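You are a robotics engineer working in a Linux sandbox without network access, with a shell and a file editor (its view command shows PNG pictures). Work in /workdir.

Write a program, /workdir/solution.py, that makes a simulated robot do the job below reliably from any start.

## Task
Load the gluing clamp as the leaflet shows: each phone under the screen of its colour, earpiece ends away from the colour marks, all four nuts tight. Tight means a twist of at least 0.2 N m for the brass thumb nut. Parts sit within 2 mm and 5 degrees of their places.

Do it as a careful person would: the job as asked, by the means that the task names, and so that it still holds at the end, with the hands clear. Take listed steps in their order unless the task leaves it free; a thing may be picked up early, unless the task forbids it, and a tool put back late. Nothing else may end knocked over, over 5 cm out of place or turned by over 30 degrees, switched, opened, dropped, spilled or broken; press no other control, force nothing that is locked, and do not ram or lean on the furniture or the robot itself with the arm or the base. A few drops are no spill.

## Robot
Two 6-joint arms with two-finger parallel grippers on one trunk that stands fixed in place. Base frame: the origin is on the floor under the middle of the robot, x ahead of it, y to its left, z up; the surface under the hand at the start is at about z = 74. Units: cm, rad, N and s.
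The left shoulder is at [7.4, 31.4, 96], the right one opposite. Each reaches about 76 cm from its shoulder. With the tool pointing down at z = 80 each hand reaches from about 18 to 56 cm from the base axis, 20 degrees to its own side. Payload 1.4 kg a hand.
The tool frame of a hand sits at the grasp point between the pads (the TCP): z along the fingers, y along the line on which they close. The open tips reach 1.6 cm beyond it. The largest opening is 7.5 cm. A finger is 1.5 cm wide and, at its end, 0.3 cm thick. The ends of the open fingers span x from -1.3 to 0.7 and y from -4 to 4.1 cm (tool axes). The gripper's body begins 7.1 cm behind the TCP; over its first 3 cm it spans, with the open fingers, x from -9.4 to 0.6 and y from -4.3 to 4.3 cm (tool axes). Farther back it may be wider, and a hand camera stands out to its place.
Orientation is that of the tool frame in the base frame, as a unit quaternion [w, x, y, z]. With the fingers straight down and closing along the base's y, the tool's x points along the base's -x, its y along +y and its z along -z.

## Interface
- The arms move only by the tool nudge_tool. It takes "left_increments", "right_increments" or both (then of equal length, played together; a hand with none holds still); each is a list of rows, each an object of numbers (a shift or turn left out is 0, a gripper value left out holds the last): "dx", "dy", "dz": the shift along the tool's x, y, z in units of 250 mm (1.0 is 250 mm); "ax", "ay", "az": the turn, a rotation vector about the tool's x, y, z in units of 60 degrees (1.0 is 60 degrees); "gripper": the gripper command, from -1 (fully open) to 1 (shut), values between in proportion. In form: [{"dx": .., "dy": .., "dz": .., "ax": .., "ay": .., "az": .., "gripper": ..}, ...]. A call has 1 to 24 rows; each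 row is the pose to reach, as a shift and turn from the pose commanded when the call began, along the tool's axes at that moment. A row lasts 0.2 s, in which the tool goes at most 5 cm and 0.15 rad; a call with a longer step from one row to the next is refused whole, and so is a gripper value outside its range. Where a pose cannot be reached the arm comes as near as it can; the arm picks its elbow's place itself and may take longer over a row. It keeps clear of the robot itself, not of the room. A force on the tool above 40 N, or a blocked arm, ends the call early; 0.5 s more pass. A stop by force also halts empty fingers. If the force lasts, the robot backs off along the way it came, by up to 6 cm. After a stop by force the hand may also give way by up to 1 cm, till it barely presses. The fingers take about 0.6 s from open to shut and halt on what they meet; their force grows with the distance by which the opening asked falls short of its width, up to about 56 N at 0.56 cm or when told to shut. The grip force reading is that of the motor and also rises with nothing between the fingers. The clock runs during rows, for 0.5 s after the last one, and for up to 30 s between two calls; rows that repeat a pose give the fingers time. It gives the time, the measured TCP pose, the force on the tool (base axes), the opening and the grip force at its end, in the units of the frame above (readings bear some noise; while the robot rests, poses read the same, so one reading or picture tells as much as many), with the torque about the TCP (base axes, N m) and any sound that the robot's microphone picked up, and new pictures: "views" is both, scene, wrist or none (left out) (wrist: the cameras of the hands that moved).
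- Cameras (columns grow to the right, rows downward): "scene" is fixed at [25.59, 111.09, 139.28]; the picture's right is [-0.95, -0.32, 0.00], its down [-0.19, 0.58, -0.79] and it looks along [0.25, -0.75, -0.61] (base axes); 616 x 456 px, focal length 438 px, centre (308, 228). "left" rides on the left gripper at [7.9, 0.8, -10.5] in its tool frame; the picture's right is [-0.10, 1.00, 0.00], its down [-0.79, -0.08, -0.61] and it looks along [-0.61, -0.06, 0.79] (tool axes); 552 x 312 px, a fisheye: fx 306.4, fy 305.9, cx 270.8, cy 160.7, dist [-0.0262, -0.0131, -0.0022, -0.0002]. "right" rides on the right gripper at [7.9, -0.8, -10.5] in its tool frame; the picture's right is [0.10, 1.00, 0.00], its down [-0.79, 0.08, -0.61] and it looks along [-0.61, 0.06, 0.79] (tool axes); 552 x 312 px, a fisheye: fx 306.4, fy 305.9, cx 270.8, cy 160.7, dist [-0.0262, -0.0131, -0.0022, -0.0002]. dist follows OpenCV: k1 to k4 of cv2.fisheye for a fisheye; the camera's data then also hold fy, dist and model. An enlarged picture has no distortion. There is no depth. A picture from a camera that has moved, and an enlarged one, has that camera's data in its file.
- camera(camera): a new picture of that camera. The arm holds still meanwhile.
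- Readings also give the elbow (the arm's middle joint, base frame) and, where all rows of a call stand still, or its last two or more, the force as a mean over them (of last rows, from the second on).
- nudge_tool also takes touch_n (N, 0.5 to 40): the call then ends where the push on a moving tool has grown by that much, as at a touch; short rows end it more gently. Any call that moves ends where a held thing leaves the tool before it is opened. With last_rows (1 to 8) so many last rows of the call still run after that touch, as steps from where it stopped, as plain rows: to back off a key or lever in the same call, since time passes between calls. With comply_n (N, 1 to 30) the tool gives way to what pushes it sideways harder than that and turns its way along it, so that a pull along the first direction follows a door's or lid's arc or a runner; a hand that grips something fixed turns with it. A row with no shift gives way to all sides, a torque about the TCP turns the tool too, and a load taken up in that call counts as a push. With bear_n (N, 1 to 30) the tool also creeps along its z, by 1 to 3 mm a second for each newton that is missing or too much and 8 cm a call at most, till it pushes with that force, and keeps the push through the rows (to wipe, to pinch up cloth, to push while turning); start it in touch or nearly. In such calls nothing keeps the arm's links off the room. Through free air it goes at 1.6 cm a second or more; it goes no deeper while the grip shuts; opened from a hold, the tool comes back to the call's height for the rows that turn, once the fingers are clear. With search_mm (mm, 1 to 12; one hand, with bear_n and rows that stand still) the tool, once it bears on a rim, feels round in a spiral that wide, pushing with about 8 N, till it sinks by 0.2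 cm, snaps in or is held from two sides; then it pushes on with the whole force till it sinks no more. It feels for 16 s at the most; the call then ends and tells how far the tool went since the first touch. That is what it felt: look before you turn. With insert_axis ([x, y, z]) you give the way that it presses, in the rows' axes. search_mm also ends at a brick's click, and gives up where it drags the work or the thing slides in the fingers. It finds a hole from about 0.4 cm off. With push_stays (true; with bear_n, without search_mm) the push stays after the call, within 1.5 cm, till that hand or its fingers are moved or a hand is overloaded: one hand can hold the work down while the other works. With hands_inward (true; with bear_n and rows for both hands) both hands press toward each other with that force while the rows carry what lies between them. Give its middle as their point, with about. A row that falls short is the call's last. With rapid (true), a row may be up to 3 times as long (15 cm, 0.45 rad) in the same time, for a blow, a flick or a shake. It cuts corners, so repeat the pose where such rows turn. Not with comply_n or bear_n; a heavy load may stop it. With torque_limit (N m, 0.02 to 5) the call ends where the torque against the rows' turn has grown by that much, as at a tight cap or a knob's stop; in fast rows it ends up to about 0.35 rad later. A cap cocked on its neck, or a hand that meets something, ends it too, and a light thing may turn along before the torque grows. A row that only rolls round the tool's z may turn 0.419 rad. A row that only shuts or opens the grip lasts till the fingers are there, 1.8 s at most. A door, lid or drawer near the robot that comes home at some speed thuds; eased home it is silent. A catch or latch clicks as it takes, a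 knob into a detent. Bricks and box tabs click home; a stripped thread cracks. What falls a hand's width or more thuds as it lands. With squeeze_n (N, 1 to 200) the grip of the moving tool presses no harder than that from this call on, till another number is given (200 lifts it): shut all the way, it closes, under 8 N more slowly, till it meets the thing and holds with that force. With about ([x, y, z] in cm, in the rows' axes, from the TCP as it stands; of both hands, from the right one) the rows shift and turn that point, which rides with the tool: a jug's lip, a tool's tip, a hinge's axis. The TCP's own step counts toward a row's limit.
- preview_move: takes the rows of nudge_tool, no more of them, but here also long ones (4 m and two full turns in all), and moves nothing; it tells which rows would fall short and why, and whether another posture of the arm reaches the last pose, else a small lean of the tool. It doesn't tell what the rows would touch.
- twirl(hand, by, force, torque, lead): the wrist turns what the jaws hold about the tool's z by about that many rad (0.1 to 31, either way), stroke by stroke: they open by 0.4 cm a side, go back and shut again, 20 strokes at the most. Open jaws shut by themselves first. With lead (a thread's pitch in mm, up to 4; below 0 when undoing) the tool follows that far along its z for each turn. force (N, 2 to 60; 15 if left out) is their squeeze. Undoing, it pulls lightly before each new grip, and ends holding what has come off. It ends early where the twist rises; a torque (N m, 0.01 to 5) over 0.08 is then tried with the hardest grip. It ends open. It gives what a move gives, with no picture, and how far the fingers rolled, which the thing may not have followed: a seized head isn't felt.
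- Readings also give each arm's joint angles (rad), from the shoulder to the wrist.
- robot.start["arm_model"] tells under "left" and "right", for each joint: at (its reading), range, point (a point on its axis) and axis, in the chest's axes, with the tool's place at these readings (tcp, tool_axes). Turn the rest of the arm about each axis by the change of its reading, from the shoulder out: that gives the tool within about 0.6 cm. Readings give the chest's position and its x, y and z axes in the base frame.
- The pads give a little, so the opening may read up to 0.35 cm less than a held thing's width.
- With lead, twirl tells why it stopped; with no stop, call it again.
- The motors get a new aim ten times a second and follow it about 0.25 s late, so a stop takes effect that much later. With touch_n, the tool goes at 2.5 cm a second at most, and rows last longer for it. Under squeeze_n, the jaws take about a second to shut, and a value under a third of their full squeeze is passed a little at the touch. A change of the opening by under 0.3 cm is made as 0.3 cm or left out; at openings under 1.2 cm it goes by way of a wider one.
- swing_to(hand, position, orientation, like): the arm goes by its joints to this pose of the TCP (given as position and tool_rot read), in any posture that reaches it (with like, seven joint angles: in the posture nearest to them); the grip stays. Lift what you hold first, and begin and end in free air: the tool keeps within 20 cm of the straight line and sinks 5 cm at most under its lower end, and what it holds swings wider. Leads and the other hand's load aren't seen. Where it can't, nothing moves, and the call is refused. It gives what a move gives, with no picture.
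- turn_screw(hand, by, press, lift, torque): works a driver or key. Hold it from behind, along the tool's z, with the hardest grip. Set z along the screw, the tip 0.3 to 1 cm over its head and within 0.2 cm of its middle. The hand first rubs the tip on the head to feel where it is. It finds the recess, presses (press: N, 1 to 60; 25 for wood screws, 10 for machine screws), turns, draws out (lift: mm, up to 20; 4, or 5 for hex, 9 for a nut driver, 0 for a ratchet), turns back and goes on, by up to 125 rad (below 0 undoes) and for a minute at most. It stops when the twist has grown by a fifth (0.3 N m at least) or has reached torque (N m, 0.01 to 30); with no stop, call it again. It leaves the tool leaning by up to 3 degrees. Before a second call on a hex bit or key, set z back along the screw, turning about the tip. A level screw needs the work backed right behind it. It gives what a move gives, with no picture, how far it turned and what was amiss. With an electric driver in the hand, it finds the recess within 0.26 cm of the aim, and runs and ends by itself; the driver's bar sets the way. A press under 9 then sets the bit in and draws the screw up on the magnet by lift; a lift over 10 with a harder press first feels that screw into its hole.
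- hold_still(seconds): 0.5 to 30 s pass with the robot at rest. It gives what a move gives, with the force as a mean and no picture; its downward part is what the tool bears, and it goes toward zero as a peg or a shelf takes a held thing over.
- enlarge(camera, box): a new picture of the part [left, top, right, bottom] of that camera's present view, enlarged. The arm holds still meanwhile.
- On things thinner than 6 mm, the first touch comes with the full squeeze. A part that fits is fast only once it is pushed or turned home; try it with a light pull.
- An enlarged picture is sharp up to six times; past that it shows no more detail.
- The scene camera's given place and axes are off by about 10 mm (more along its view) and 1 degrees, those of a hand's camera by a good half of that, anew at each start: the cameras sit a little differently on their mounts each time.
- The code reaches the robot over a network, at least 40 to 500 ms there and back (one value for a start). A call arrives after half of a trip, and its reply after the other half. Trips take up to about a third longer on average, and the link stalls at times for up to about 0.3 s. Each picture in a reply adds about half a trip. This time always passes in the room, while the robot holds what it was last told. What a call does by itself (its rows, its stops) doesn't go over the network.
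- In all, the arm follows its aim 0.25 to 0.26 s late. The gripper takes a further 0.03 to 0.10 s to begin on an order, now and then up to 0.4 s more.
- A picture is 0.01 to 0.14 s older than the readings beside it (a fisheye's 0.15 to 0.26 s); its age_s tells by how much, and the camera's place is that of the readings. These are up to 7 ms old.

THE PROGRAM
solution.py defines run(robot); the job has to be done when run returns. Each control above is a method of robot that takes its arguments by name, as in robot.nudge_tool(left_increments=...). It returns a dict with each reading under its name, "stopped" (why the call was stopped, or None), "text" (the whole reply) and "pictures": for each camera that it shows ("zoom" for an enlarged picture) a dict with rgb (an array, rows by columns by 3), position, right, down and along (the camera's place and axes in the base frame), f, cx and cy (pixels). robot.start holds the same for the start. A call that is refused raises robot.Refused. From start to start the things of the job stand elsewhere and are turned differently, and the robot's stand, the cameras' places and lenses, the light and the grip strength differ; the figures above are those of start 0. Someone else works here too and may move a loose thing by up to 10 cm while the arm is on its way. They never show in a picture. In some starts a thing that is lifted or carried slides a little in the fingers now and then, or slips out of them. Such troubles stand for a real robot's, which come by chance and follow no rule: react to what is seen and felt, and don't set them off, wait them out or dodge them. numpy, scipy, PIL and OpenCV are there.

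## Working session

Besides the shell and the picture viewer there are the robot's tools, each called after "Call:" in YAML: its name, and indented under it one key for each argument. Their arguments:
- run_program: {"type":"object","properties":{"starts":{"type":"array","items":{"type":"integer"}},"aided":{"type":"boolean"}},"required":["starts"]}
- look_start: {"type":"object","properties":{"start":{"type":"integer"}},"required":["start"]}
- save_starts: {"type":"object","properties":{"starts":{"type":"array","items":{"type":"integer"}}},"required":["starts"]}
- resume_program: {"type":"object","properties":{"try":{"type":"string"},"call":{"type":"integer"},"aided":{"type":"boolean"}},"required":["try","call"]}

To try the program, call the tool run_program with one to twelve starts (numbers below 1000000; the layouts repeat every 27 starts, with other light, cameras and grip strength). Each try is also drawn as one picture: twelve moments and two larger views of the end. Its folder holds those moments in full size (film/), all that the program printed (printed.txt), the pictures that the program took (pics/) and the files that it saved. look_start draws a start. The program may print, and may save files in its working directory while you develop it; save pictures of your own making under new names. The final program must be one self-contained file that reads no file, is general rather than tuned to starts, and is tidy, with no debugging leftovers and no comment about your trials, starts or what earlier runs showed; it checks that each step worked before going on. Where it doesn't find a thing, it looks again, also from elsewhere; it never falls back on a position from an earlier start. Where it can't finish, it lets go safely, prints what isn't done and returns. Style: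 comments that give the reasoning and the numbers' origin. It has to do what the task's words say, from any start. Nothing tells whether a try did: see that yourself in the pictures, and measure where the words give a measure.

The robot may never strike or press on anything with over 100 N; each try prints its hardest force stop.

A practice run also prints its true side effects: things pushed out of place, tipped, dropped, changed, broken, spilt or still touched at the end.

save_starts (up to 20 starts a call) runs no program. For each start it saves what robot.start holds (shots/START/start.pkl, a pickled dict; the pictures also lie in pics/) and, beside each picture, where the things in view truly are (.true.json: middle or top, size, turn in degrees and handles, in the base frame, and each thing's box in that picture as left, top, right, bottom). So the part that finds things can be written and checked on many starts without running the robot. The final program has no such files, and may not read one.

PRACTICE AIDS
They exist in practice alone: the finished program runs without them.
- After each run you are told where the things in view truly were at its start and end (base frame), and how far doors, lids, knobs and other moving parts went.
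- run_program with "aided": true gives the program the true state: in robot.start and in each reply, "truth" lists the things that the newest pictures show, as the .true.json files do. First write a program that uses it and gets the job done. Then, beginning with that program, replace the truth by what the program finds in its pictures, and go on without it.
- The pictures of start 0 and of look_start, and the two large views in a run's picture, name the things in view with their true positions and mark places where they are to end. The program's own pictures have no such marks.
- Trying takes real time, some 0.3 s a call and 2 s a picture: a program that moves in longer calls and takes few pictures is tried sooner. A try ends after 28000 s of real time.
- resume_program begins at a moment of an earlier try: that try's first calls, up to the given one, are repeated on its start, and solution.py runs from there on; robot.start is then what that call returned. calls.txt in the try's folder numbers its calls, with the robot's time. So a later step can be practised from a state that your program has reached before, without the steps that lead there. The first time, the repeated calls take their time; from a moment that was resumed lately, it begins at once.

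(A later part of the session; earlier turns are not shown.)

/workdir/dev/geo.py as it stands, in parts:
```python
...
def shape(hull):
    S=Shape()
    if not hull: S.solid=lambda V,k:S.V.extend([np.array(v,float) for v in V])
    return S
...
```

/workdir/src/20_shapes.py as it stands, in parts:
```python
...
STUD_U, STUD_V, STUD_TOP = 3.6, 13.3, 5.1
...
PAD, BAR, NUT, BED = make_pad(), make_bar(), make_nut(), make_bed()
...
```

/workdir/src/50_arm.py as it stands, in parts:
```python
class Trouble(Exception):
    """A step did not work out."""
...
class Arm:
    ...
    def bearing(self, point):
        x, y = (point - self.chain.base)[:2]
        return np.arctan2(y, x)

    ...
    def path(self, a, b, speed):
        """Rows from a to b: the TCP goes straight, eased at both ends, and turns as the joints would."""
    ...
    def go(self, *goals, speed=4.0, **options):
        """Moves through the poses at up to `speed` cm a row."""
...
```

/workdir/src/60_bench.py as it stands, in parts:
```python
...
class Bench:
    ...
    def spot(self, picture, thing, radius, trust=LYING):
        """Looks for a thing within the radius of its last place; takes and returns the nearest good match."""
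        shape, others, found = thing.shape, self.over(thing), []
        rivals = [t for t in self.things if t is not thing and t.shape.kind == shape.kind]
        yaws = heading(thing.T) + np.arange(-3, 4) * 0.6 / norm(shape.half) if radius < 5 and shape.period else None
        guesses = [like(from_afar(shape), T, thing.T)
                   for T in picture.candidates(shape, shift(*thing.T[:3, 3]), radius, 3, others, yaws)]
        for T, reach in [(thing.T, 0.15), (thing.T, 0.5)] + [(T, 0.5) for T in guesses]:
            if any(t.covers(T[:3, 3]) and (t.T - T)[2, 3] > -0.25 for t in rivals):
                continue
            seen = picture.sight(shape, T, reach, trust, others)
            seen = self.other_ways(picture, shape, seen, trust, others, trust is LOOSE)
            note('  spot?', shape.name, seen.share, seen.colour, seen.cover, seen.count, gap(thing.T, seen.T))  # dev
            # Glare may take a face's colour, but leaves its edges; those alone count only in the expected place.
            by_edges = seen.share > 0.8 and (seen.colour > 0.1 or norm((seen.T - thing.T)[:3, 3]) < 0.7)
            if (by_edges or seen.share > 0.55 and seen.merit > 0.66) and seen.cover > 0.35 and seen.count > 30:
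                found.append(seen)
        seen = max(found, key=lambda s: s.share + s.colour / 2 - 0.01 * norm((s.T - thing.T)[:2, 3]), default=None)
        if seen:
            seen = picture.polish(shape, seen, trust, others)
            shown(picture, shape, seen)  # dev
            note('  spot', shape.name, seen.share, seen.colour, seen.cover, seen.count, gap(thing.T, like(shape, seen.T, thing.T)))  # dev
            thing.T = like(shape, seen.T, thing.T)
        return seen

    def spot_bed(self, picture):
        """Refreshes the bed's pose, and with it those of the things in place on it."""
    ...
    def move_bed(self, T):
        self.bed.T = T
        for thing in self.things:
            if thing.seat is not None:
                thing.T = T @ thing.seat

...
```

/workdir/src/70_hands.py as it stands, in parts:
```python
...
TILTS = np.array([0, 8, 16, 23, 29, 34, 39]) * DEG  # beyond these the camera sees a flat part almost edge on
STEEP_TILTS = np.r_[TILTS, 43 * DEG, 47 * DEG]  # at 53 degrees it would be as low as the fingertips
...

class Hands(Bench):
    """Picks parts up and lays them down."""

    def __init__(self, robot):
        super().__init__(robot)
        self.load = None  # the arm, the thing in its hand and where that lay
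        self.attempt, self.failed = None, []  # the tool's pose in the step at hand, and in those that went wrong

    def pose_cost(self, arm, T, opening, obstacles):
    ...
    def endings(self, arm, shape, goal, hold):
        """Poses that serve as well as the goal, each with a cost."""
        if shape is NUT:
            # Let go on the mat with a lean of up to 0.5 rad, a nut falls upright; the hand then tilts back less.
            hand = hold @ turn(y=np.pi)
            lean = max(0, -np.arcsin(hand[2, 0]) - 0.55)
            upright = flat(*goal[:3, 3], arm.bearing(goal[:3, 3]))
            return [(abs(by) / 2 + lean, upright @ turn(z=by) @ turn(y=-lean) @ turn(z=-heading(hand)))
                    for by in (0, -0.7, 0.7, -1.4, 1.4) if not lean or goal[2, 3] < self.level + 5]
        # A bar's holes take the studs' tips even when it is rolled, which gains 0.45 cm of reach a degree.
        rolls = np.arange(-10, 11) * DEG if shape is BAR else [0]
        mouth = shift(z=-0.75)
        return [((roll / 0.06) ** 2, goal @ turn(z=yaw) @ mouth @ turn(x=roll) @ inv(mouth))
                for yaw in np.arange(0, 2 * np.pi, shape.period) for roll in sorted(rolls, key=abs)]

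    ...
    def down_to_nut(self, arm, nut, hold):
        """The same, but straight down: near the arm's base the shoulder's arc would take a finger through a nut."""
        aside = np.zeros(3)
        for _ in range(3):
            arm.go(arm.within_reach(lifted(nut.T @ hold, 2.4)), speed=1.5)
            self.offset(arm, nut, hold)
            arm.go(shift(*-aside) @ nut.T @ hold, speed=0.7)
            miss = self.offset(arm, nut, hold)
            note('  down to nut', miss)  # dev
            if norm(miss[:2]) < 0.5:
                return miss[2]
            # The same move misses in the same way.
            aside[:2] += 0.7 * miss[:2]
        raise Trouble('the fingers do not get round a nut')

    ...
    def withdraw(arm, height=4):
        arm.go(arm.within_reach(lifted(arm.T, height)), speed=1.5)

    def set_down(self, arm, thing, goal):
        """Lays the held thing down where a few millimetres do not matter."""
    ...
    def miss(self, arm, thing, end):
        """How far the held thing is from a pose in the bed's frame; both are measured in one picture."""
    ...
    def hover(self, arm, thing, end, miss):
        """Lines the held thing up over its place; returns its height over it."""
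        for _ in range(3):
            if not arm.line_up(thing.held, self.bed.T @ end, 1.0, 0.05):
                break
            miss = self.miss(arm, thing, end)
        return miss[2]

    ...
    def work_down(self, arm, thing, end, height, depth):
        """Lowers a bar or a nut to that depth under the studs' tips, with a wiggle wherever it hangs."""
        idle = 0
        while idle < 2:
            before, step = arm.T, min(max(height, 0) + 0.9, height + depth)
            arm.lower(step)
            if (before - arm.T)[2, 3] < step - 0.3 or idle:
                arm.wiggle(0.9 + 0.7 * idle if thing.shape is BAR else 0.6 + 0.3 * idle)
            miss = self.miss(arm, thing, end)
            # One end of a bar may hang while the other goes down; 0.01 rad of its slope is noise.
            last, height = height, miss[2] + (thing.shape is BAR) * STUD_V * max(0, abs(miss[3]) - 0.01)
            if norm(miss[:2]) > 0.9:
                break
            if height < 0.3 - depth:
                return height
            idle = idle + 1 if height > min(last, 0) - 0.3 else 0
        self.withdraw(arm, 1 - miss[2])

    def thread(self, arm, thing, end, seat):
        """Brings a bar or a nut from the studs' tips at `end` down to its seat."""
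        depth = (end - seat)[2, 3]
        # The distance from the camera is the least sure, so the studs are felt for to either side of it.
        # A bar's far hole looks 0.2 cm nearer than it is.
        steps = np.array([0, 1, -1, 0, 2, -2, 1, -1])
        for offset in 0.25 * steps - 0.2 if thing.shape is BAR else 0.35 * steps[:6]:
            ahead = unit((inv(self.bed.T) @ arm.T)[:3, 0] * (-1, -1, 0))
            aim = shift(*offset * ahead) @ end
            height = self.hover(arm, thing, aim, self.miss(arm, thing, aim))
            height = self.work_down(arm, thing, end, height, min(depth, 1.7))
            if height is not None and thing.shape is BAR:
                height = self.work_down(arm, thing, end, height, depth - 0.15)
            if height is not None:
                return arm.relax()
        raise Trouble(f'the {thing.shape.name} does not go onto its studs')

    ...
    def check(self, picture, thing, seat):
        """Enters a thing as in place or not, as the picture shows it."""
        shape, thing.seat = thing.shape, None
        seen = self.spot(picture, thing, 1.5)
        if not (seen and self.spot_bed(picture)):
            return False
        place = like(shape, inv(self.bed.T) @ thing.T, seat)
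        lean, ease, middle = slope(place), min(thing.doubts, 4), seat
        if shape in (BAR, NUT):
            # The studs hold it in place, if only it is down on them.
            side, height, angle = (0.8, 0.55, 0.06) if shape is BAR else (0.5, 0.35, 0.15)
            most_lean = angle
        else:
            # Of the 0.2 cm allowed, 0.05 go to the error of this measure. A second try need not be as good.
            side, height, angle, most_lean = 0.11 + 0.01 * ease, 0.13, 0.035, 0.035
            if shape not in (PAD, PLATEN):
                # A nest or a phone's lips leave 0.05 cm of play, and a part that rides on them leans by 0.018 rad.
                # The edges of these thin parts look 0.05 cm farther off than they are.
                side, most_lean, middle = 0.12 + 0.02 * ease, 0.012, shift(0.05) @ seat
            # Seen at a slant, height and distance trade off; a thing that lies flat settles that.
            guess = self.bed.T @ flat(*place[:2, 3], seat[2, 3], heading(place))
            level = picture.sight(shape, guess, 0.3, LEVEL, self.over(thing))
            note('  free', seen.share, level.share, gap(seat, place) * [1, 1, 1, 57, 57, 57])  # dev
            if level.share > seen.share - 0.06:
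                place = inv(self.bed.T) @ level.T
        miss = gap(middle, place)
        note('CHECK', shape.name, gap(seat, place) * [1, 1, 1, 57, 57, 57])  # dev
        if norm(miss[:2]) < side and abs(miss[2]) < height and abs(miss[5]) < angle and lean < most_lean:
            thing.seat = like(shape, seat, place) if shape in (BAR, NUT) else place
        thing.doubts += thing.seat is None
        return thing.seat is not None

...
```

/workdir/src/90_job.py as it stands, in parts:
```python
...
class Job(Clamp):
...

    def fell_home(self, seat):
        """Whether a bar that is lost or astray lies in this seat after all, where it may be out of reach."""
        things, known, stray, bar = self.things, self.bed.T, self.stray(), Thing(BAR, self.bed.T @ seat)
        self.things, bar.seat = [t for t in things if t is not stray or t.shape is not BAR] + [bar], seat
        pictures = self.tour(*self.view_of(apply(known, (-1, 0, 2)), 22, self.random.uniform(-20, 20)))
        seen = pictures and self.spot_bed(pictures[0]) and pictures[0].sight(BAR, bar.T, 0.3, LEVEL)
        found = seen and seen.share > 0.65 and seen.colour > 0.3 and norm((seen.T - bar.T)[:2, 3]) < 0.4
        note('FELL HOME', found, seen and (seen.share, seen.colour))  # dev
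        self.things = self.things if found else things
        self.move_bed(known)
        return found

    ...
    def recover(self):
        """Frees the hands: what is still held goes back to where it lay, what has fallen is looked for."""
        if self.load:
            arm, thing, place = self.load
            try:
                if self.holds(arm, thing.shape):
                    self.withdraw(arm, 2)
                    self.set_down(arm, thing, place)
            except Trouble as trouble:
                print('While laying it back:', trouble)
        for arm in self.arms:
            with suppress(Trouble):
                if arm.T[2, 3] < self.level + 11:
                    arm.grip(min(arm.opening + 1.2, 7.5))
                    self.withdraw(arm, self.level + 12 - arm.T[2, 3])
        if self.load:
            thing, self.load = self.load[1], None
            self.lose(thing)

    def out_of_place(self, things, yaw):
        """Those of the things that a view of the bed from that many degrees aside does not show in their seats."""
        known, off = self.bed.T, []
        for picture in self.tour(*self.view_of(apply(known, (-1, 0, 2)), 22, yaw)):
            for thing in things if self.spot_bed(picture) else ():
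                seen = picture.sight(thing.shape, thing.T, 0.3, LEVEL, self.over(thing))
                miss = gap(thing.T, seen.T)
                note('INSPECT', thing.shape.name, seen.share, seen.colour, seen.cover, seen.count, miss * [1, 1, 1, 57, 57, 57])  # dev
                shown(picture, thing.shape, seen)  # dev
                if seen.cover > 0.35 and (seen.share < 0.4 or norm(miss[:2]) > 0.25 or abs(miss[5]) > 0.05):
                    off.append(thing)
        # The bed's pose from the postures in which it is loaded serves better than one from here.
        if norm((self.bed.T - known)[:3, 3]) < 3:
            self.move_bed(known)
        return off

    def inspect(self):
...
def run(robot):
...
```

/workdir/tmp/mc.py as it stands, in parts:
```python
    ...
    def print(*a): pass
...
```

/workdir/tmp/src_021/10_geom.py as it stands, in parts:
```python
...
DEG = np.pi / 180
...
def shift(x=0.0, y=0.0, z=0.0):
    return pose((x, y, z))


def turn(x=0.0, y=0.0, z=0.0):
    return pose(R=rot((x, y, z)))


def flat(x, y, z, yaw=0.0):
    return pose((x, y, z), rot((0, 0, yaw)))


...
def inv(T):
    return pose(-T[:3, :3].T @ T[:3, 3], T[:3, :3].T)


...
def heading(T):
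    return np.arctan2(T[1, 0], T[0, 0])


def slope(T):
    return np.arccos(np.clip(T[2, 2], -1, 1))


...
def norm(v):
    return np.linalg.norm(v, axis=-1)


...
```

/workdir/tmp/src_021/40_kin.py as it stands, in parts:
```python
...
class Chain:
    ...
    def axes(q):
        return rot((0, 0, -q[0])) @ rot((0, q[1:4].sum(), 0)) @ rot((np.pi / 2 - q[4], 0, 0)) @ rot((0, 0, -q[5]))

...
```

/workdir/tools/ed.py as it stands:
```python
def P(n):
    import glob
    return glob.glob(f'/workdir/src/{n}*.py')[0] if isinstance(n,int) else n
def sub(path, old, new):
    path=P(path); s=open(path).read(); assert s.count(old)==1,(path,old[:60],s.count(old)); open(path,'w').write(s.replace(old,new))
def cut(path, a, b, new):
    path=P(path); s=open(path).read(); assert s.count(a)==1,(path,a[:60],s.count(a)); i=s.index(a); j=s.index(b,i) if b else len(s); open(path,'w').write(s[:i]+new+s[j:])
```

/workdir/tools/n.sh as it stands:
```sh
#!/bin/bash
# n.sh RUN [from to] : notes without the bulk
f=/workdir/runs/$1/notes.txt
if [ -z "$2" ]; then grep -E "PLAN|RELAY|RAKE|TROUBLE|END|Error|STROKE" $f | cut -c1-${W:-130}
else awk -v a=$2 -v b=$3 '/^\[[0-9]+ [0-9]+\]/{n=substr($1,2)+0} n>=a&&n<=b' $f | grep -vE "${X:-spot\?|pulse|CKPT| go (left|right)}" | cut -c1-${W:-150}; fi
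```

```bash
cd /workdir && cp -r src src_bak_028 && python3 - <<'EOF'
import sys
sys.path.insert(0,'tools')
from ed import *
# 1. bars
sub(70, """            # One end of a bar may hang while the other goes down; 0.01 rad of its slope is noise.
            last, height = height, miss[2] + (thing.shape is BAR) * STUD_V * max(0, abs(miss[3]) - 0.01)
            if norm(miss[:2]) > 0.9:
                break
""", """            # One end of a bar may hang while the other goes down; 0.02 rad of its slope is noise.
            last, height = height, miss[2] + (thing.shape is BAR) * STUD_V * max(0, abs(miss[3]) - 0.02)
            if aside(thing.shape, miss) > 0.9:
                break
""")
sub(70, """class Hands(Bench):""", """def aside(shape, miss):
    \"\"\"The level part of a miss in the bed's axes. A bar's place along its length is seen much less well.\"\"\"
    return norm(miss[:2] * (1, 0.4 if shape is BAR else 1))


class Hands(Bench):""")
sub(70, """        aside = np.zeros(3)
        for _ in range(3):""", """        drift = np.zeros(3)
        for _ in range(3):""")
sub(70, "arm.go(shift(*-aside) @ nut.T @ hold, speed=0.7)", "arm.go(shift(*-drift) @ nut.T @ hold, speed=0.7)")
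sub(70, "aside[:2] += 0.7 * miss[:2]", "drift[:2] += 0.7 * miss[:2]")
sub(70, """        if not (seen and self.spot_bed(picture)):
            return False
""", """        # The bed was last measured from nearby, which serves for a nut.
        if not (seen and (self.spot_bed(picture) or shape is NUT)):
            return False
""")
sub(70, """            side, height, angle = (0.8, 0.55, 0.06) if shape is BAR else (0.5, 0.35, 0.15)
            most_lean = angle
""", """            side, height, angle, most_lean = (0.5, 0.55, 0.03, 0.06) if shape is BAR else (0.5, 0.35, 0.15, 0.15)
""")
sub(70, "if norm(miss[:2]) < side and abs(miss[2]) < height", "if aside(shape, miss) < side and abs(miss[2]) < height")
# 2. nuts
sub(70, """        # A bar's far hole looks 0.2 cm nearer than it is.
        steps = np.array([0, 1, -1, 0, 2, -2, 1, -1])
        for offset in 0.25 * steps - 0.2 if thing.shape is BAR else 0.35 * steps[:6]:
""", """        # A bar's far hole looks 0.2 cm nearer than it is, and a tilted hand that bears on a stud slides ahead.
        steps = np.array([0, 1, -1, 0, 2, -2, 1, -1])
        for offset in 0.25 * steps - 0.2 if thing.shape is BAR else -0.3 * steps[:6] - 0.05:
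""")
sub(70, """            height = self.hover(arm, thing, aim, self.miss(arm, thing, aim))
""", """            miss = self.miss(arm, thing, aim)
            if np.pi - slope(thing.held) > STEEP_TILTS[-1] + 2 * DEG:
                raise Trouble(f'the {thing.shape.name} has tipped in the fingers')
            height = self.hover(arm, thing, aim, miss)
""")
sub(70, """            # Let go on the mat with a lean of up to 0.5 rad, a nut falls upright; the hand then tilts back less.
            hand = hold @ turn(y=np.pi)
            lean = max(0, -np.arcsin(hand[2, 0]) - 0.55)
            upright = flat(*goal[:3, 3], arm.bearing(goal[:3, 3]))
            return [(abs(by) / 2 + lean, upright @ turn(z=by) @ turn(y=-lean) @ turn(z=-heading(hand)))
                    for by in (0, -0.7, 0.7, -1.4, 1.4) if not lean or goal[2, 3] < self.level + 5]
""", """            # Let go on the mat with a lean of up to 0.5 rad, a nut falls upright; the hand then tilts less.
            hand, on_mat = hold @ turn(y=np.pi), goal[2, 3] < self.level + 5
            tilt = np.arcsin(hand[2, 0])
            lean = np.clip(tilt, -0.55, TILTS[-1] if on_mat else np.pi) - tilt
            upright = flat(*goal[:3, 3], arm.bearing(goal[:3, 3]))
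            return [(abs(by) / 2 + abs(lean), upright @ turn(z=by) @ turn(y=-lean) @ turn(z=-heading(hand)))
                    for by in (0, -0.7, 0.7, -1.4, 1.4) if on_mat or not lean]
""")
sub(90, """                    self.withdraw(arm, 2)
                    self.set_down(arm, thing, place)
""", """                    self.withdraw(arm, 2)
                    if thing.shape is NUT:
                        place = min(self.endings(arm, NUT, place, inv(thing.held)), key=cost_of, default=(0, place))[1]
                    self.set_down(arm, thing, place)
""")
# 3. the bed's pose after a look from elsewhere
sub(90, """        self.things = self.things if found else things
        self.move_bed(known)
""", """        self.things = self.things if found else things
        self.keep_bed(known)
""")
sub(90, """        # The bed's pose from the postures in which it is loaded serves better than one from here.
        if norm((self.bed.T - known)[:3, 3]) < 3:
            self.move_bed(known)
        return off
""", """        self.keep_bed(known)
        return off
""")
sub(90, """    def fell_home(self, seat):""", """    def keep_bed(self, known):
        \"\"\"The bed's pose from the postures in which it is loaded serves better than one from aside, if they agree.\"\"\"
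        self.move_bed(known if norm((self.bed.T - known)[:3, 3]) < 1.2 and slope(known) < 0.06 else self.bed.T)

    def fell_home(self, seat):""")
# 4. edges alone
sub(60, """            # Glare may take a face's colour, but leaves its edges; those alone count only in the expected place.
            by_edges = seen.share > 0.8 and (seen.colour > 0.1 or norm((seen.T - thing.T)[:3, 3]) < 0.7)
""", """            # Glare or a flat view takes a face's colour; the edges alone count only in the expected place.
            by_edges = seen.share > 0.8 and seen.colour > 0.1 or seen.share > 0.7 and norm((seen.T - thing.T)[:3, 3]) < 0.7
""")
EOF
grep -n "def nut_pinch" -A8 src/70_hands.py; python3 - <<'EOF'
import subprocess
print(subprocess.run('cd /workdir; tools/build.sh; cat tools/build.sh; sed -n 1,40p tmp/plan.py',shell=True,capture_output=True,text=True).stdout)
EOF
```

```text
20:def nut_pinch(depth, yaw, tilt):
21-    """The pads reach 1.3 cm ahead of the tips when upright, and less the more they tilt.
22-
23-    Tilted back, as for a nut that has tipped over, the hand swings about the middle of the nut's rim.
24-    """
25-    ahead = max(tilt, 0)
26-    return flat(0, 0, -0.45, yaw) @ turn(y=ahead - tilt) @ pinch(depth - 0.45, -0.55 + 0.6 * ahead, 0, ahead)
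27-
28-
2371 solution.py
#!/bin/bash
# [CK=runs/x/ck_N.pkl] build.sh [experiment.py] : dev build;  build.sh final : final build
cd /workdir
if [ "$1" = final ]; then cat src/[0-9]*.py | grep -v '# dev$' > solution.py
else ( cat src/[0-9]*.py; [ -n "$CK" ] && python3 -c "import sys,zlib,base64;print('RESUME =',base64.b64encode(zlib.compress(open(sys.argv[1],'rb').read())))" $CK; cat dev/wrap.py "$@" ) > solution.py; fi
python3 -m py_compile solution.py && wc -l solution.py
exec(open('tmp/ck.py').read())
np.set_printoptions(precision=1,floatmode='fixed')
def ckpt(*a): pass
class R: pass
class M(Job):
    def approach(s,*a): return True
    def take(s,arm,t,hold):
        if t.shape.kind=='screen' and not any(t.overlaps(o) for o in s.stands): s.stands.append(Thing(STAND,lifted(t.T,-.3)))
    def put(s,arm,t,end,seat):
        t.seat=seat; t.T=s.bed.T@seat
    def draw_bed(s): s.move_bed(s.bed.T@flat(-3.8,-.3,0,8*DEG)); print('  drawn')
    def tighten(s): pass
    def set_down(s,arm,t,spot): t.T=spot
    def push(s,arm,t,way,end): t.T=t.T@end
    def look_at(s,t): pass
    def lose(s,t): print('  look',t.shape.name)
    def inspect(s): pass
    def look_at(s,t): pass
    def search(s,*a): print('search')
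    def recover(s): raise SystemExit
def truth(n):
    T={}
    for c in ['scene','left','right']:
        for t in json.load(open(f'shots/{n}/pics/000_{c}.true.json'))['things']: T[(t['name'],tuple(t['centre']))]=t
    return list(T.values())
def mock(n):
    r=R(); r.start=pickle.load(open(f'shots/{n}/start.pkl','rb')); J=M(r)
    for t in truth(n):
        w=t['name'].split(); col=[c for c in COLOURS if c in w]
        sh=BED if 'bed' in w else PHONE[col[0]] if 'phone' in w else SCREEN[col[0]] if 'screen' in w else PAD if 'pad' in w else PLATEN if 'platen' in w else BAR if 'bar' in w else NUT if 'nut' in w else None
        if sh is None: continue
        yaw=(t['yaw']+90+90*(sh is BAR))*DEG
        th=Thing(sh,flat(*t['centre'][:2],74+sh.top,yaw))
        if sh is NUT: th.T=shift(z=-.4)@th.T@turn(z=-yaw)@turn(y=-.8)
        if sh is BED: J.bed=th; J.anchor=th.T
        else: J.things.append(th)
    bx,by=J.bed.T[:2,3]
    while sum(t.shape is NUT for t in J.things)<4:
        th=Thing(NUT,flat(bx-J.random.uniform(21,25),by+J.random.uniform(-20,20),75.8))
        if J.clear(th,th.T,1.5): J.things.append(th)
```

```bash
cd /workdir && python3 - <<'EOF'
import re,glob
for f in sorted(glob.glob('runs/02[678]_start*/notes.txt')):
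    for l in open(f):
        m=re.match(r'\[(\d+) \d+\] +spot\? (.*?) (-?\d\.\d+) (-?\d\.\d+) (-?\d\.\d+) (\d+) \[(.*)\]',l)
        if m:
            sh,c,cv,n=float(m[3]),float(m[4]),float(m[5]),int(m[6]); d=[float(x) for x in m[7].split()]
            if 0.66<sh<=0.8 and c<0.3 and n>30 and cv>.35 and sum(x*x for x in d[:3])<0.49: print(f[5:17],l.strip()[:110])
EOF
grep -n "merit" src/30_vision.py
```

```text
027_start4/n [699 1326]   spot? bar 0.71 0.22 1.00 182 [-0.17 -0.55 -0.21 -0.00  0.14 -0.01]
028_start10/ [879 1569]   spot? nut 0.70 0.20 1.00 88 [ 0.46 -0.05 -0.18  0.77  0.00 -0.02]
028_start12/ [1370 2347]   spot? nut 0.75 -0.06 0.99 79 [ 0.15  0.03  0.00  0.00 -0.00  0.02]
028_start12/ [1370 2347]   spot? nut 0.75 -0.06 0.99 79 [ 0.15  0.03  0.00  0.00 -0.00  0.02]
028_start12/ [1381 2369]   spot? nut 0.78 0.15 0.97 82 [-0.02 -0.02 -0.02 -0.01  0.00  0.01]
028_start12/ [1381 2369]   spot? nut 0.78 0.16 0.97 82 [-0.03 -0.04 -0.03 -0.01  0.00  0.00]
028_start12/ [1381 2369]   spot? nut 0.80 0.17 0.99 103 [ 0.01 -0.01 -0.02 -0.02  0.00  0.00]
028_start12/ [1391 2391]   spot? nut 0.72 -0.07 0.99 75 [ 0.16 -0.45 -0.05  0.00  0.01 -0.00]
028_start12/ [1391 2391]   spot? nut 0.78 -0.13 1.00 101 [-0.10  0.27  0.07 -0.05 -0.02  0.01]
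028_start9/n [477 844]   spot? platen 0.73 0.24 1.00 106 [-0.20  0.21  0.07  0.01 -0.00  0.01]
60:        self.colour = self.cover = self.merit = 0.0
139:        merit = peak * np.sqrt(np.abs(contrast)) * np.exp(-0.5 * (offsets / width) ** 2)
140:        i, j = np.arange(len(at)), merit.argmax(1)
143:        weight = (merit[i, j] > 0) * np.clip(contrast[i, j] / 15, 0, 1)
180:        found.merit = (found.share + found.colour) / 2
```

```bash
cd /workdir && python3 - <<'EOF'
import sys
sys.path.insert(0,'tools')
from ed import *
sub(60, """            # Glare or a flat view takes a face's colour; the edges alone count only in the expected place.
            by_edges = seen.share > 0.8 and seen.colour > 0.1 or seen.share > 0.7 and norm((seen.T - thing.T)[:3, 3]) < 0.7
""", """            # Glare or a flat view takes a face's colour; the edges alone count only in the expected place.
            expected = norm((seen.T - thing.T)[:3, 3]) < 0.7
            by_edges = seen.share > (0.7 if expected and shape is NUT else 0.8) and (expected or seen.colour > 0.1)
""")
EOF
X='spot\?|pulse|CKPT|hop|held|  bed|miss \[' W=140 tools/n.sh 028_start3 455 470; X='pulse|CKPT|hop|held|  bed' W=140 tools/n.sh 028_start3 618 630;  X='pulse|CKPT|hop|held|  bed' W=140 tools/n.sh 028_start2 122 132; X='pulse|CKPT|hop|held|  bed|spot\?' W=140 tools/n.sh 028_start10 125 140
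```

```text
[455 814]   spot pad 0.86 0.92 0.93 160 [ 0.06 -0.09  0.09 -0.00  0.00  0.00]
[455 814]   free 0.86 0.79 [ 0.04 -0.02  0.02 -0.06  0.01  0.22]
[455 814] CHECK pad [ 0.04 -0.02  0.02 -0.06  0.01  0.22]
[458 819] INSPECT pad 0.68 1.00 0.91 66 [-0.06 -0.01  0.00 -0.00 -0.00 -0.05]
[458 819] INSPECT pad 0.95 1.00 1.00 112 [-0.04 -0.00  0.00 -0.00 -0.01  0.22]
[458 819] INSPECT pad 0.73 0.99 0.80 72 [ 0.09 -0.04 -0.00  0.01  0.00 -0.32]
[458 819] direct cost 1.13
[458 819] PLAN platen [ 48.63 -11.15  74.77] to [0.00 8.40 2.52] hold [ 1.04 -0.00  0.85] 29.00 roll 0.16
[464 837]   spot platen 1.00 0.82 1.00 124 [-0.18  0.46 -0.18 -0.01  0.02  0.01]
[466 840]   spot platen 1.00 0.84 0.98 121 [ 0.11 -0.04  0.02  0.02  0.00  0.00]
[466 840] TROUBLE the platen was not where it had been seen
[618 1159] go right [-0.29  1.03  0.81  1.27  1.57  0.07] miss [-0.08  0.04 -0.51  0.46 -0.50  0.01] [ 0.04 -0.06  0.19]
[619 1159]   spot? platen 0.29 0.76 0.99 36 [ 0.01  0.05  0.05  0.00 -0.00  0.00]
[619 1159]   spot? platen 1.00 0.95 0.99 122 [-0.30  0.04  0.36  0.00  0.02 -0.13]
[619 1159]   spot? platen 1.00 0.95 0.99 122 [-0.30  0.04  0.36  0.00  0.02 -0.14]
[619 1159]   spot? platen 0.52 0.66 1.00 65 [ 0.37 -1.86  0.13  0.01 -0.01 -0.14]
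[619 1159]   spot? platen 0.52 0.61 0.98 64 [-0.71  1.83  0.13  0.00 -0.01 -0.14]
[619 1159]   spot platen 1.00 0.95 0.99 122 [-0.30  0.04  0.36  0.00  0.02 -0.13]
[619 1159] direct cost 3.34
[619 1159] RELAY right platen [ 53.21 -14.00  74.73] to [37.64 -0.32 76.02] 1.47 hold [-1.15  0.00  1.00] 0.00
[621 1166] go right [-0.36  1.09  0.87  1.26  1.57  1.53] miss [-0.16 -0.23  0.60 -0.41  0.06  0.10] [-0.09  0.13 -0.07]
[622 1166]   spot? platen 0.89 0.57 1.00 129 [-0.13  0.16  0.04  0.01  0.00  0.00]
[622 1166]   spot? platen 0.90 0.57 1.00 130 [-0.13  0.17  0.04  0.01  0.00  0.00]
[622 1166]   spot? platen 0.90 0.57 1.00 130 [-0.13  0.16  0.04  0.01 -0.00  0.00]
[622 1166]   spot? platen 0.67 0.49 0.91 63 [ 0.45 -1.76  0.01  0.02 -0.01  0.00]
[622 1166]   spot? platen 0.61 0.61 0.70 47 [ 1.19 -4.20 -0.04  0.01 -0.02  0.00]
[622 1166]   spot platen 0.90 0.57 1.00 130 [-0.13  0.16  0.04  0.01 -0.00  0.00]
[624 1170]   spot? platen 0.73 0.56 0.93 127 [-0.07  0.00 -0.07 -0.01 -0.00 -0.00]
[624 1170]   spot? platen 0.87 0.55 0.93 152 [-0.03 -0.15 -0.02  0.00  0.00 -0.00]
[624 1170]   spot? platen 0.83 0.55 0.93 145 [-0.03 -0.14 -0.02  0.00  0.00 -0.00]
[624 1170]   spot platen 0.87 0.55 0.93 152 [-0.03 -0.15 -0.02  0.00  0.00 -0.00]
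[628 1176] lower 2.11 4.57 [-0.82 -0.35 -2.07 -0.02  0.04  0.00] [-1.1, -0.7, 1.0]
[629 1176]   spot? platen 0.69 0.53 0.93 143 [ 0.03  0.05 -0.05 -0.01 -0.00  0.00]
[629 1176]   spot? platen 0.79 0.53 0.93 168 [ 0.12 -0.22  0.02  0.01  0.00 -0.00]
[629 1176]   spot? platen 0.79 0.53 0.93 168 [ 0.12 -0.22  0.02  0.01  0.00 -0.00]
[629 1176] TROUBLE the platen does not lie between the fingers as planned
[122 294] lower 1.20 3.65 [-0.45  0.05 -1.25  0.00  0.02  0.00] [-0.2, 0.7, -0.2]
[123 294] miss [ 0.04  0.02  0.06  0.70  0.05 -0.06]
[126 296]   spot? gold phone 0.90 0.98 0.99 706 [ 0.09  0.01  0.10 -0.00 -0.00 -0.00]
[126 296]   spot? gold phone 0.90 0.98 0.99 709 [ 0.09  0.01  0.10 -0.00 -0.00 -0.00]
[126 296]   spot? gold phone 0.90 0.98 0.99 709 [ 0.09  0.01  0.10  0.00 -0.00 -0.00]
[126 296]   spot gold phone 0.90 0.98 0.99 709 [ 0.09  0.01  0.10  0.00 -0.00 -0.00]
[126 296]   free 0.90 0.90 [ 0.07  0.02  0.00  0.05 -0.02 -0.05]
[126 296] CHECK gold phone [ 0.07  0.02  0.00  0.01 -0.02 -0.05]
[127 299] go left [0.20 1.14 0.70 1.14 1.63 0.22] miss [ 0.03 -0.33 -0.46 -0.32 -0.01 -0.00] [ 0.41 -0.11  0.46]
[127 299] direct cost 0.11
[127 299] PLAN white phone [41.73 50.27 74.30] to [0.00 8.40 0.62] hold [-1.40  0.00  1.18] 8.00 roll 0.19
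[128 304] go left [-0.51  0.65  1.69  0.66  1.51 -0.48] miss [-0.01 -0.39 -0.54  0.40  0.02 -0.01] [0.24 0.15 0.45]
[129 304]   spot? white phone 0.92 0.98 1.00 445 [-0.07  0.08  0.43 -0.01 -0.00 -0.01]
[129 304]   spot? white phone 0.91 0.98 1.00 443 [-0.07  0.08  0.42 -0.01 -0.00 -0.01]
[129 304]   spot? white phone 0.91 0.98 1.00 443 [-0.07  0.08  0.42 -0.01 -0.00 -0.01]
[129 304]   spot? white phone 0.40 0.70 1.00 112 [ 2.35  0.09  0.49 -0.01  0.00 -0.01]
[129 304]   spot? white phone 0.13 0.58 0.94 59 [-1.58 -3.27  0.12 -0.02 -0.02  3.14]
[129 304]   spot white phone 0.92 0.98 1.00 445 [-0.07  0.08  0.43 -0.01 -0.00 -0.01]
[131 308]   spot? white phone 0.01 0.19 0.99 10 [-0.00  0.05 -0.00  0.00  0.00  0.04]
[131 308]   spot? white phone 0.02 0.19 0.99 13 [ 0.27  0.07  0.02  0.00 -0.00  0.04]
[131 308] TROUBLE the white phone does not lie between the fingers as planned
[125 319] miss [ 0.37  0.05  0.93 -0.21 -1.17 -0.06]
[126 322] lower 0.93 3.39 [-0.41 -0.04 -1.00 -0.00  0.02  0.00] [-3.9, -1.0, 2.5]
[127 322] miss [ 0.02  0.03  0.02 -0.21 -0.09 -0.04]
[130 324]   spot white phone 0.90 0.98 0.99 731 [ 0.10  0.01  0.15 -0.00 -0.00 -0.00]
[130 324]   free 0.90 0.90 [ 0.03  0.03  0.02 -0.02 -0.08 -0.04]
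[130 324] CHECK white phone [ 0.03  0.03  0.01 -0.00 -0.08 -0.04]
[131 327] go left [-0.07  0.80  1.33  0.83  1.60  0.02] miss [-0.09 -0.38  0.38 -0.79 -0.02  0.01] [0.20 0.07 0.10]
[131 327] direct cost inf
[131 327] RELAY left blue phone [46.05 69.54 75.16] to [36.45 49.59 74.99] 120.04 hold [ 2.37 -0.00  1.10] 23.00
[133 337] go left [-0.69  1.10  0.84  0.89  1.93  0.90] miss [-0.07  0.75 -1.43  0.81  0.05 -0.04] [ 0.05  0.15 -0.02]
[135 342] go left [-0.82  1.01  0.83  0.97  1.51 -0.30] miss [ 0.05 -0.18 -0.06 -0.14  0.18  0.33] [0.09 0.07 0.18]
[136 342]   spot blue phone 0.86 0.98 1.00 279 [-0.21  0.21  0.63  0.02  0.00 -0.00]
[137 346] go left [-0.75  1.00  0.86  0.97  1.72  0.44] miss [-0.09 -0.44  0.75 -0.36  0.03 -0.15] [-0.15  0.00  0.03]
[138 346]   spot blue phone 0.89 1.00 0.99 295 [ 0.20 -0.25 -0.05  0.00 -0.00 -0.00]
[138 346] TROUBLE the blue phone was not where it had been seen
[140 349] go left [-0.76  0.99  0.82  1.01  1.72  0.44] miss [-0.01 -0.18 -2.43  1.16  0.00 -0.04] [0.40 0.39 1.28]
```

```bash
cd /workdir && X='spot\?|pulse|CKPT|held|  bed' W=150 tools/n.sh 028_start2 868 890; X='hop|pulse|CKPT|held|  bed| go ' W=130 tools/n.sh 028_start3 459 463; X='hop|pulse|CKPT|held|  bed| go ' W=130 tools/n.sh 028_start10 132 134; X='hop|pulse|CKPT|held|  bed| go ' W=130 tools/n.sh 028_start10 654 662;  X='hop|pulse|CKPT|held|  bed| go ' W=130 tools/n.sh 028_start4 876 887
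```

```text
[874 1392] miss [ 0.67 -0.27  2.11 -0.57 -2.23 -0.31]
[875 1396] hop [ 0.03 -0.38  1.00 -0.34 -0.26 -0.03] [-0.18 -0.07 -0.12] [-0.02 -0.97 -0.37 -0.56 -0.01  0.02] [0.39 1.47 0.83 0.92 0.72 0.83]
[878 1402] hop [ 0.02  0.97 -0.42  0.69 -0.04  0.18] [-0.36  0.03 -0.73] [-0.03 -1.20 -0.16 -0.90  0.01 -0.07] [0.39 1.37 0.89 1.01 0.72 0.85]
[879 1405] hop [-0.07  1.41 -1.34  0.22 -0.04 -0.16] [ 0.14  0.03 -0.65] [ 0.00 -1.20  0.24 -1.00  0.03  0.01] [0.38 1.27 0.99 1.03 0.71 0.83]
[883 1409] miss [ 0.87 -0.11  2.91 -1.19 -2.43 -0.07]
[884 1411] lower 3.81 6.04 [-0.62  0.10 -3.25  0.01  0.06  0.00] [-6.4, 1.0, 1.6]
[885 1416] wiggle 0.90 [-0.05  0.14 -0.00 -0.59  0.63  0.32]
[886 1416] miss [ 0.13  0.21 -0.10  1.18  1.03  0.32]
[887 1418] lower 0.94 3.00 [ 0.03  0.07  0.00  0.00 -0.00  0.00] [-0.6, 0.8, 4.6]
[888 1422] TROUBLE the left arm stopped: ["row 14 (row 14: the arm can't take that pose from this posture; short by 2.8 cm and 0.07 rad)"]
[890 1424] go left [ 0.18  1.19  0.55  1.24  1.16 -1.35] miss [ 0.13 -1.09  2.53 -2.00 -0.09 -0.05] [ 0.05 -0.16 -0.13]
[890 1424] carry at 89.44
[460 824]   spot? platen 0.49 0.43 1.00 71 [ 0.13 -0.25 -0.10 -0.02 -0.02  0.03]
[460 824]   spot? platen 0.53 0.47 1.00 77 [-0.35 -0.09  0.31 -0.03  0.01 -0.02]
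[134 337]   spot? blue phone 0.21 0.09 1.00 112 [ 0.11 -0.11  0.25  0.01 -0.01  0.01]
[134 337]   spot? blue phone 0.80 0.39 1.00 435 [-0.31  0.22  0.09  0.01 -0.01  0.00]
[134 337]   spot? blue phone 0.79 0.39 1.00 434 [-0.31  0.22  0.09  0.01 -0.01  0.00]
[654 1193] INSPECT platen 0.78 0.42 0.56 51 [-0.09 -0.03 -0.00  0.00  0.00  0.17]
[654 1193] INSPECT platen 0.59 0.56 0.48 38 [ 0.02 -0.00  0.00 -0.00  0.00 -0.10]
[654 1193] INSPECT platen 0.87 0.69 0.49 55 [-0.06 -0.04 -0.00  0.00 -0.00 -0.11]
[654 1193] direct cost 0.04
[654 1193] PLAN nut [28.00 66.38 75.35] to [ 3.60 13.30  5.70] hold [ 0.15 -0.55  0.70] 8.00 roll 0.00
[657 1201]   spot? nut 0.53 0.83 1.00 69 [ 0.15  0.18 -0.06 -0.10 -0.50 -0.11]
[657 1201]   spot? nut 0.55 0.56 1.00 67 [-0.16  0.68 -0.11 -0.64 -0.07 -0.00]
[657 1201]   spot? nut 0.53 0.94 1.00 69 [-0.06  1.11 -0.23 -0.01 -0.03 -0.01]
[657 1201]   spot? nut 0.61 0.49 1.00 43 [-0.08 -0.40 -0.32 -0.96 -0.51 -0.12]
[657 1201]   spot? nut 0.69 0.52 1.00 70 [-10.53  -2.68   0.09  -0.98  -0.62  -0.17]
[659 1208]   spot? nut 0.97 1.00 1.00 107 [ 0.10 -0.34  0.28  0.02  0.01 -0.01]
[659 1208]   spot? nut 0.99 1.00 1.00 109 [ 0.01 -0.40  0.50  0.01  0.02  0.01]
[659 1208]   spot? nut 0.99 1.00 1.00 109 [ 0.01 -0.40  0.50  0.01  0.02  0.01]
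[659 1208]   spot nut 0.99 1.00 1.00 109 [ 0.01 -0.40  0.50  0.01  0.02  0.00]
[661 1211]   spot? nut 0.93 1.00 1.00 102 [ 0.13  0.14  0.21  0.02  0.01 -0.01]
[661 1211]   spot? nut 0.95 1.00 1.00 105 [ 0.13  0.14  0.23  0.01  0.01 -0.01]
[661 1211]   spot? nut 0.95 1.00 1.00 104 [ 0.13  0.14  0.23  0.01  0.00 -0.01]
[661 1211]   spot nut 0.95 1.00 1.00 105 [ 0.13  0.14  0.23  0.01  0.01 -0.00]
[661 1211] TROUBLE the nut was not where it had been seen
[876 1622] miss [-0.08 -0.00 -0.71 -0.47 -0.02 -0.10]
[879 1625]   spot? nut 0.91 1.00 1.00 118 [-0.10  0.02  0.22  0.00  0.01  0.00]
[879 1625]   spot? nut 0.91 1.00 1.00 118 [-0.10  0.02  0.22  0.00  0.01  0.00]
[879 1625]   spot? nut 0.91 1.00 1.00 118 [-0.10  0.02  0.22  0.00  0.01 -0.00]
[879 1625]   spot nut 0.91 1.00 1.00 118 [-0.10  0.02  0.22  0.00  0.01  0.00]
[879 1625] CHECK nut [-0.09  0.01  0.11  0.17  0.66  0.00]
[880 1630] direct cost 1.55
[880 1630] PLAN nut [31.34 22.65 75.00] to [ -3.60 -13.30   5.70] hold [-0.52  0.52  0.67] 16.00 roll 0.00
[882 1634]   spot? nut 0.50 0.15 1.00 51 [ 0.74 -0.47 -0.44  0.61  0.89 -0.01]
[882 1634]   spot? nut 0.44 0.56 1.00 57 [-0.09  0.23  0.34  0.00  0.00 -0.01]
[882 1634]   spot? nut 0.54 0.91 1.00 69 [ 1.07 -0.99  0.12  0.11  0.12 -0.13]
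[882 1634]   spot? nut 0.53 0.87 1.00 55 [ 2.43 -1.56 -0.24  0.89  1.27 -0.01]
[882 1634]   spot? nut 0.67 0.27 1.00 68 [-7.22 -1.46 -0.10  1.05  0.37  0.21]
[884 1640]   spot? nut 0.93 1.00 1.00 102 [-0.01  0.09  0.01 -0.30 -0.38 -0.13]
[884 1640]   spot? nut 0.89 1.00 1.00 98 [ 0.30 -0.18 -0.76 -0.24 -0.18 -0.14]
[884 1640]   spot? nut 0.89 1.00 1.00 98 [ 0.30 -0.18 -0.76 -0.24 -0.18 -0.14]
[884 1640]   spot? nut 0.53 0.31 1.00 64 [-4.90 -0.54 -0.04  0.73 -0.05 -0.10]
[884 1640]   spot? nut 0.50 0.53 0.85 58 [-4.86  2.83 -0.40 -0.03 -0.04 -0.14]
[884 1640]   spot nut 0.93 1.00 1.00 102 [-0.01  0.09  0.01 -0.34 -0.35  0.06]
[886 1644]   spot? nut 0.96 1.00 1.00 106 [ 0.02  0.19  0.05  0.09 -0.02  0.04]
[886 1644]   spot? nut 0.95 1.00 1.00 105 [ 0.00  0.12 -0.00  0.44 -0.22 -0.10]
[886 1644]   spot? nut 1.00 1.00 1.00 110 [ 0.00  0.09  0.04  0.53 -0.08 -0.02]
[886 1644]   spot nut 1.00 1.00 1.00 110 [ 0.00  0.09  0.04  0.46 -0.06  0.16]
[886 1644] TROUBLE the nut was not where it had been seen
```

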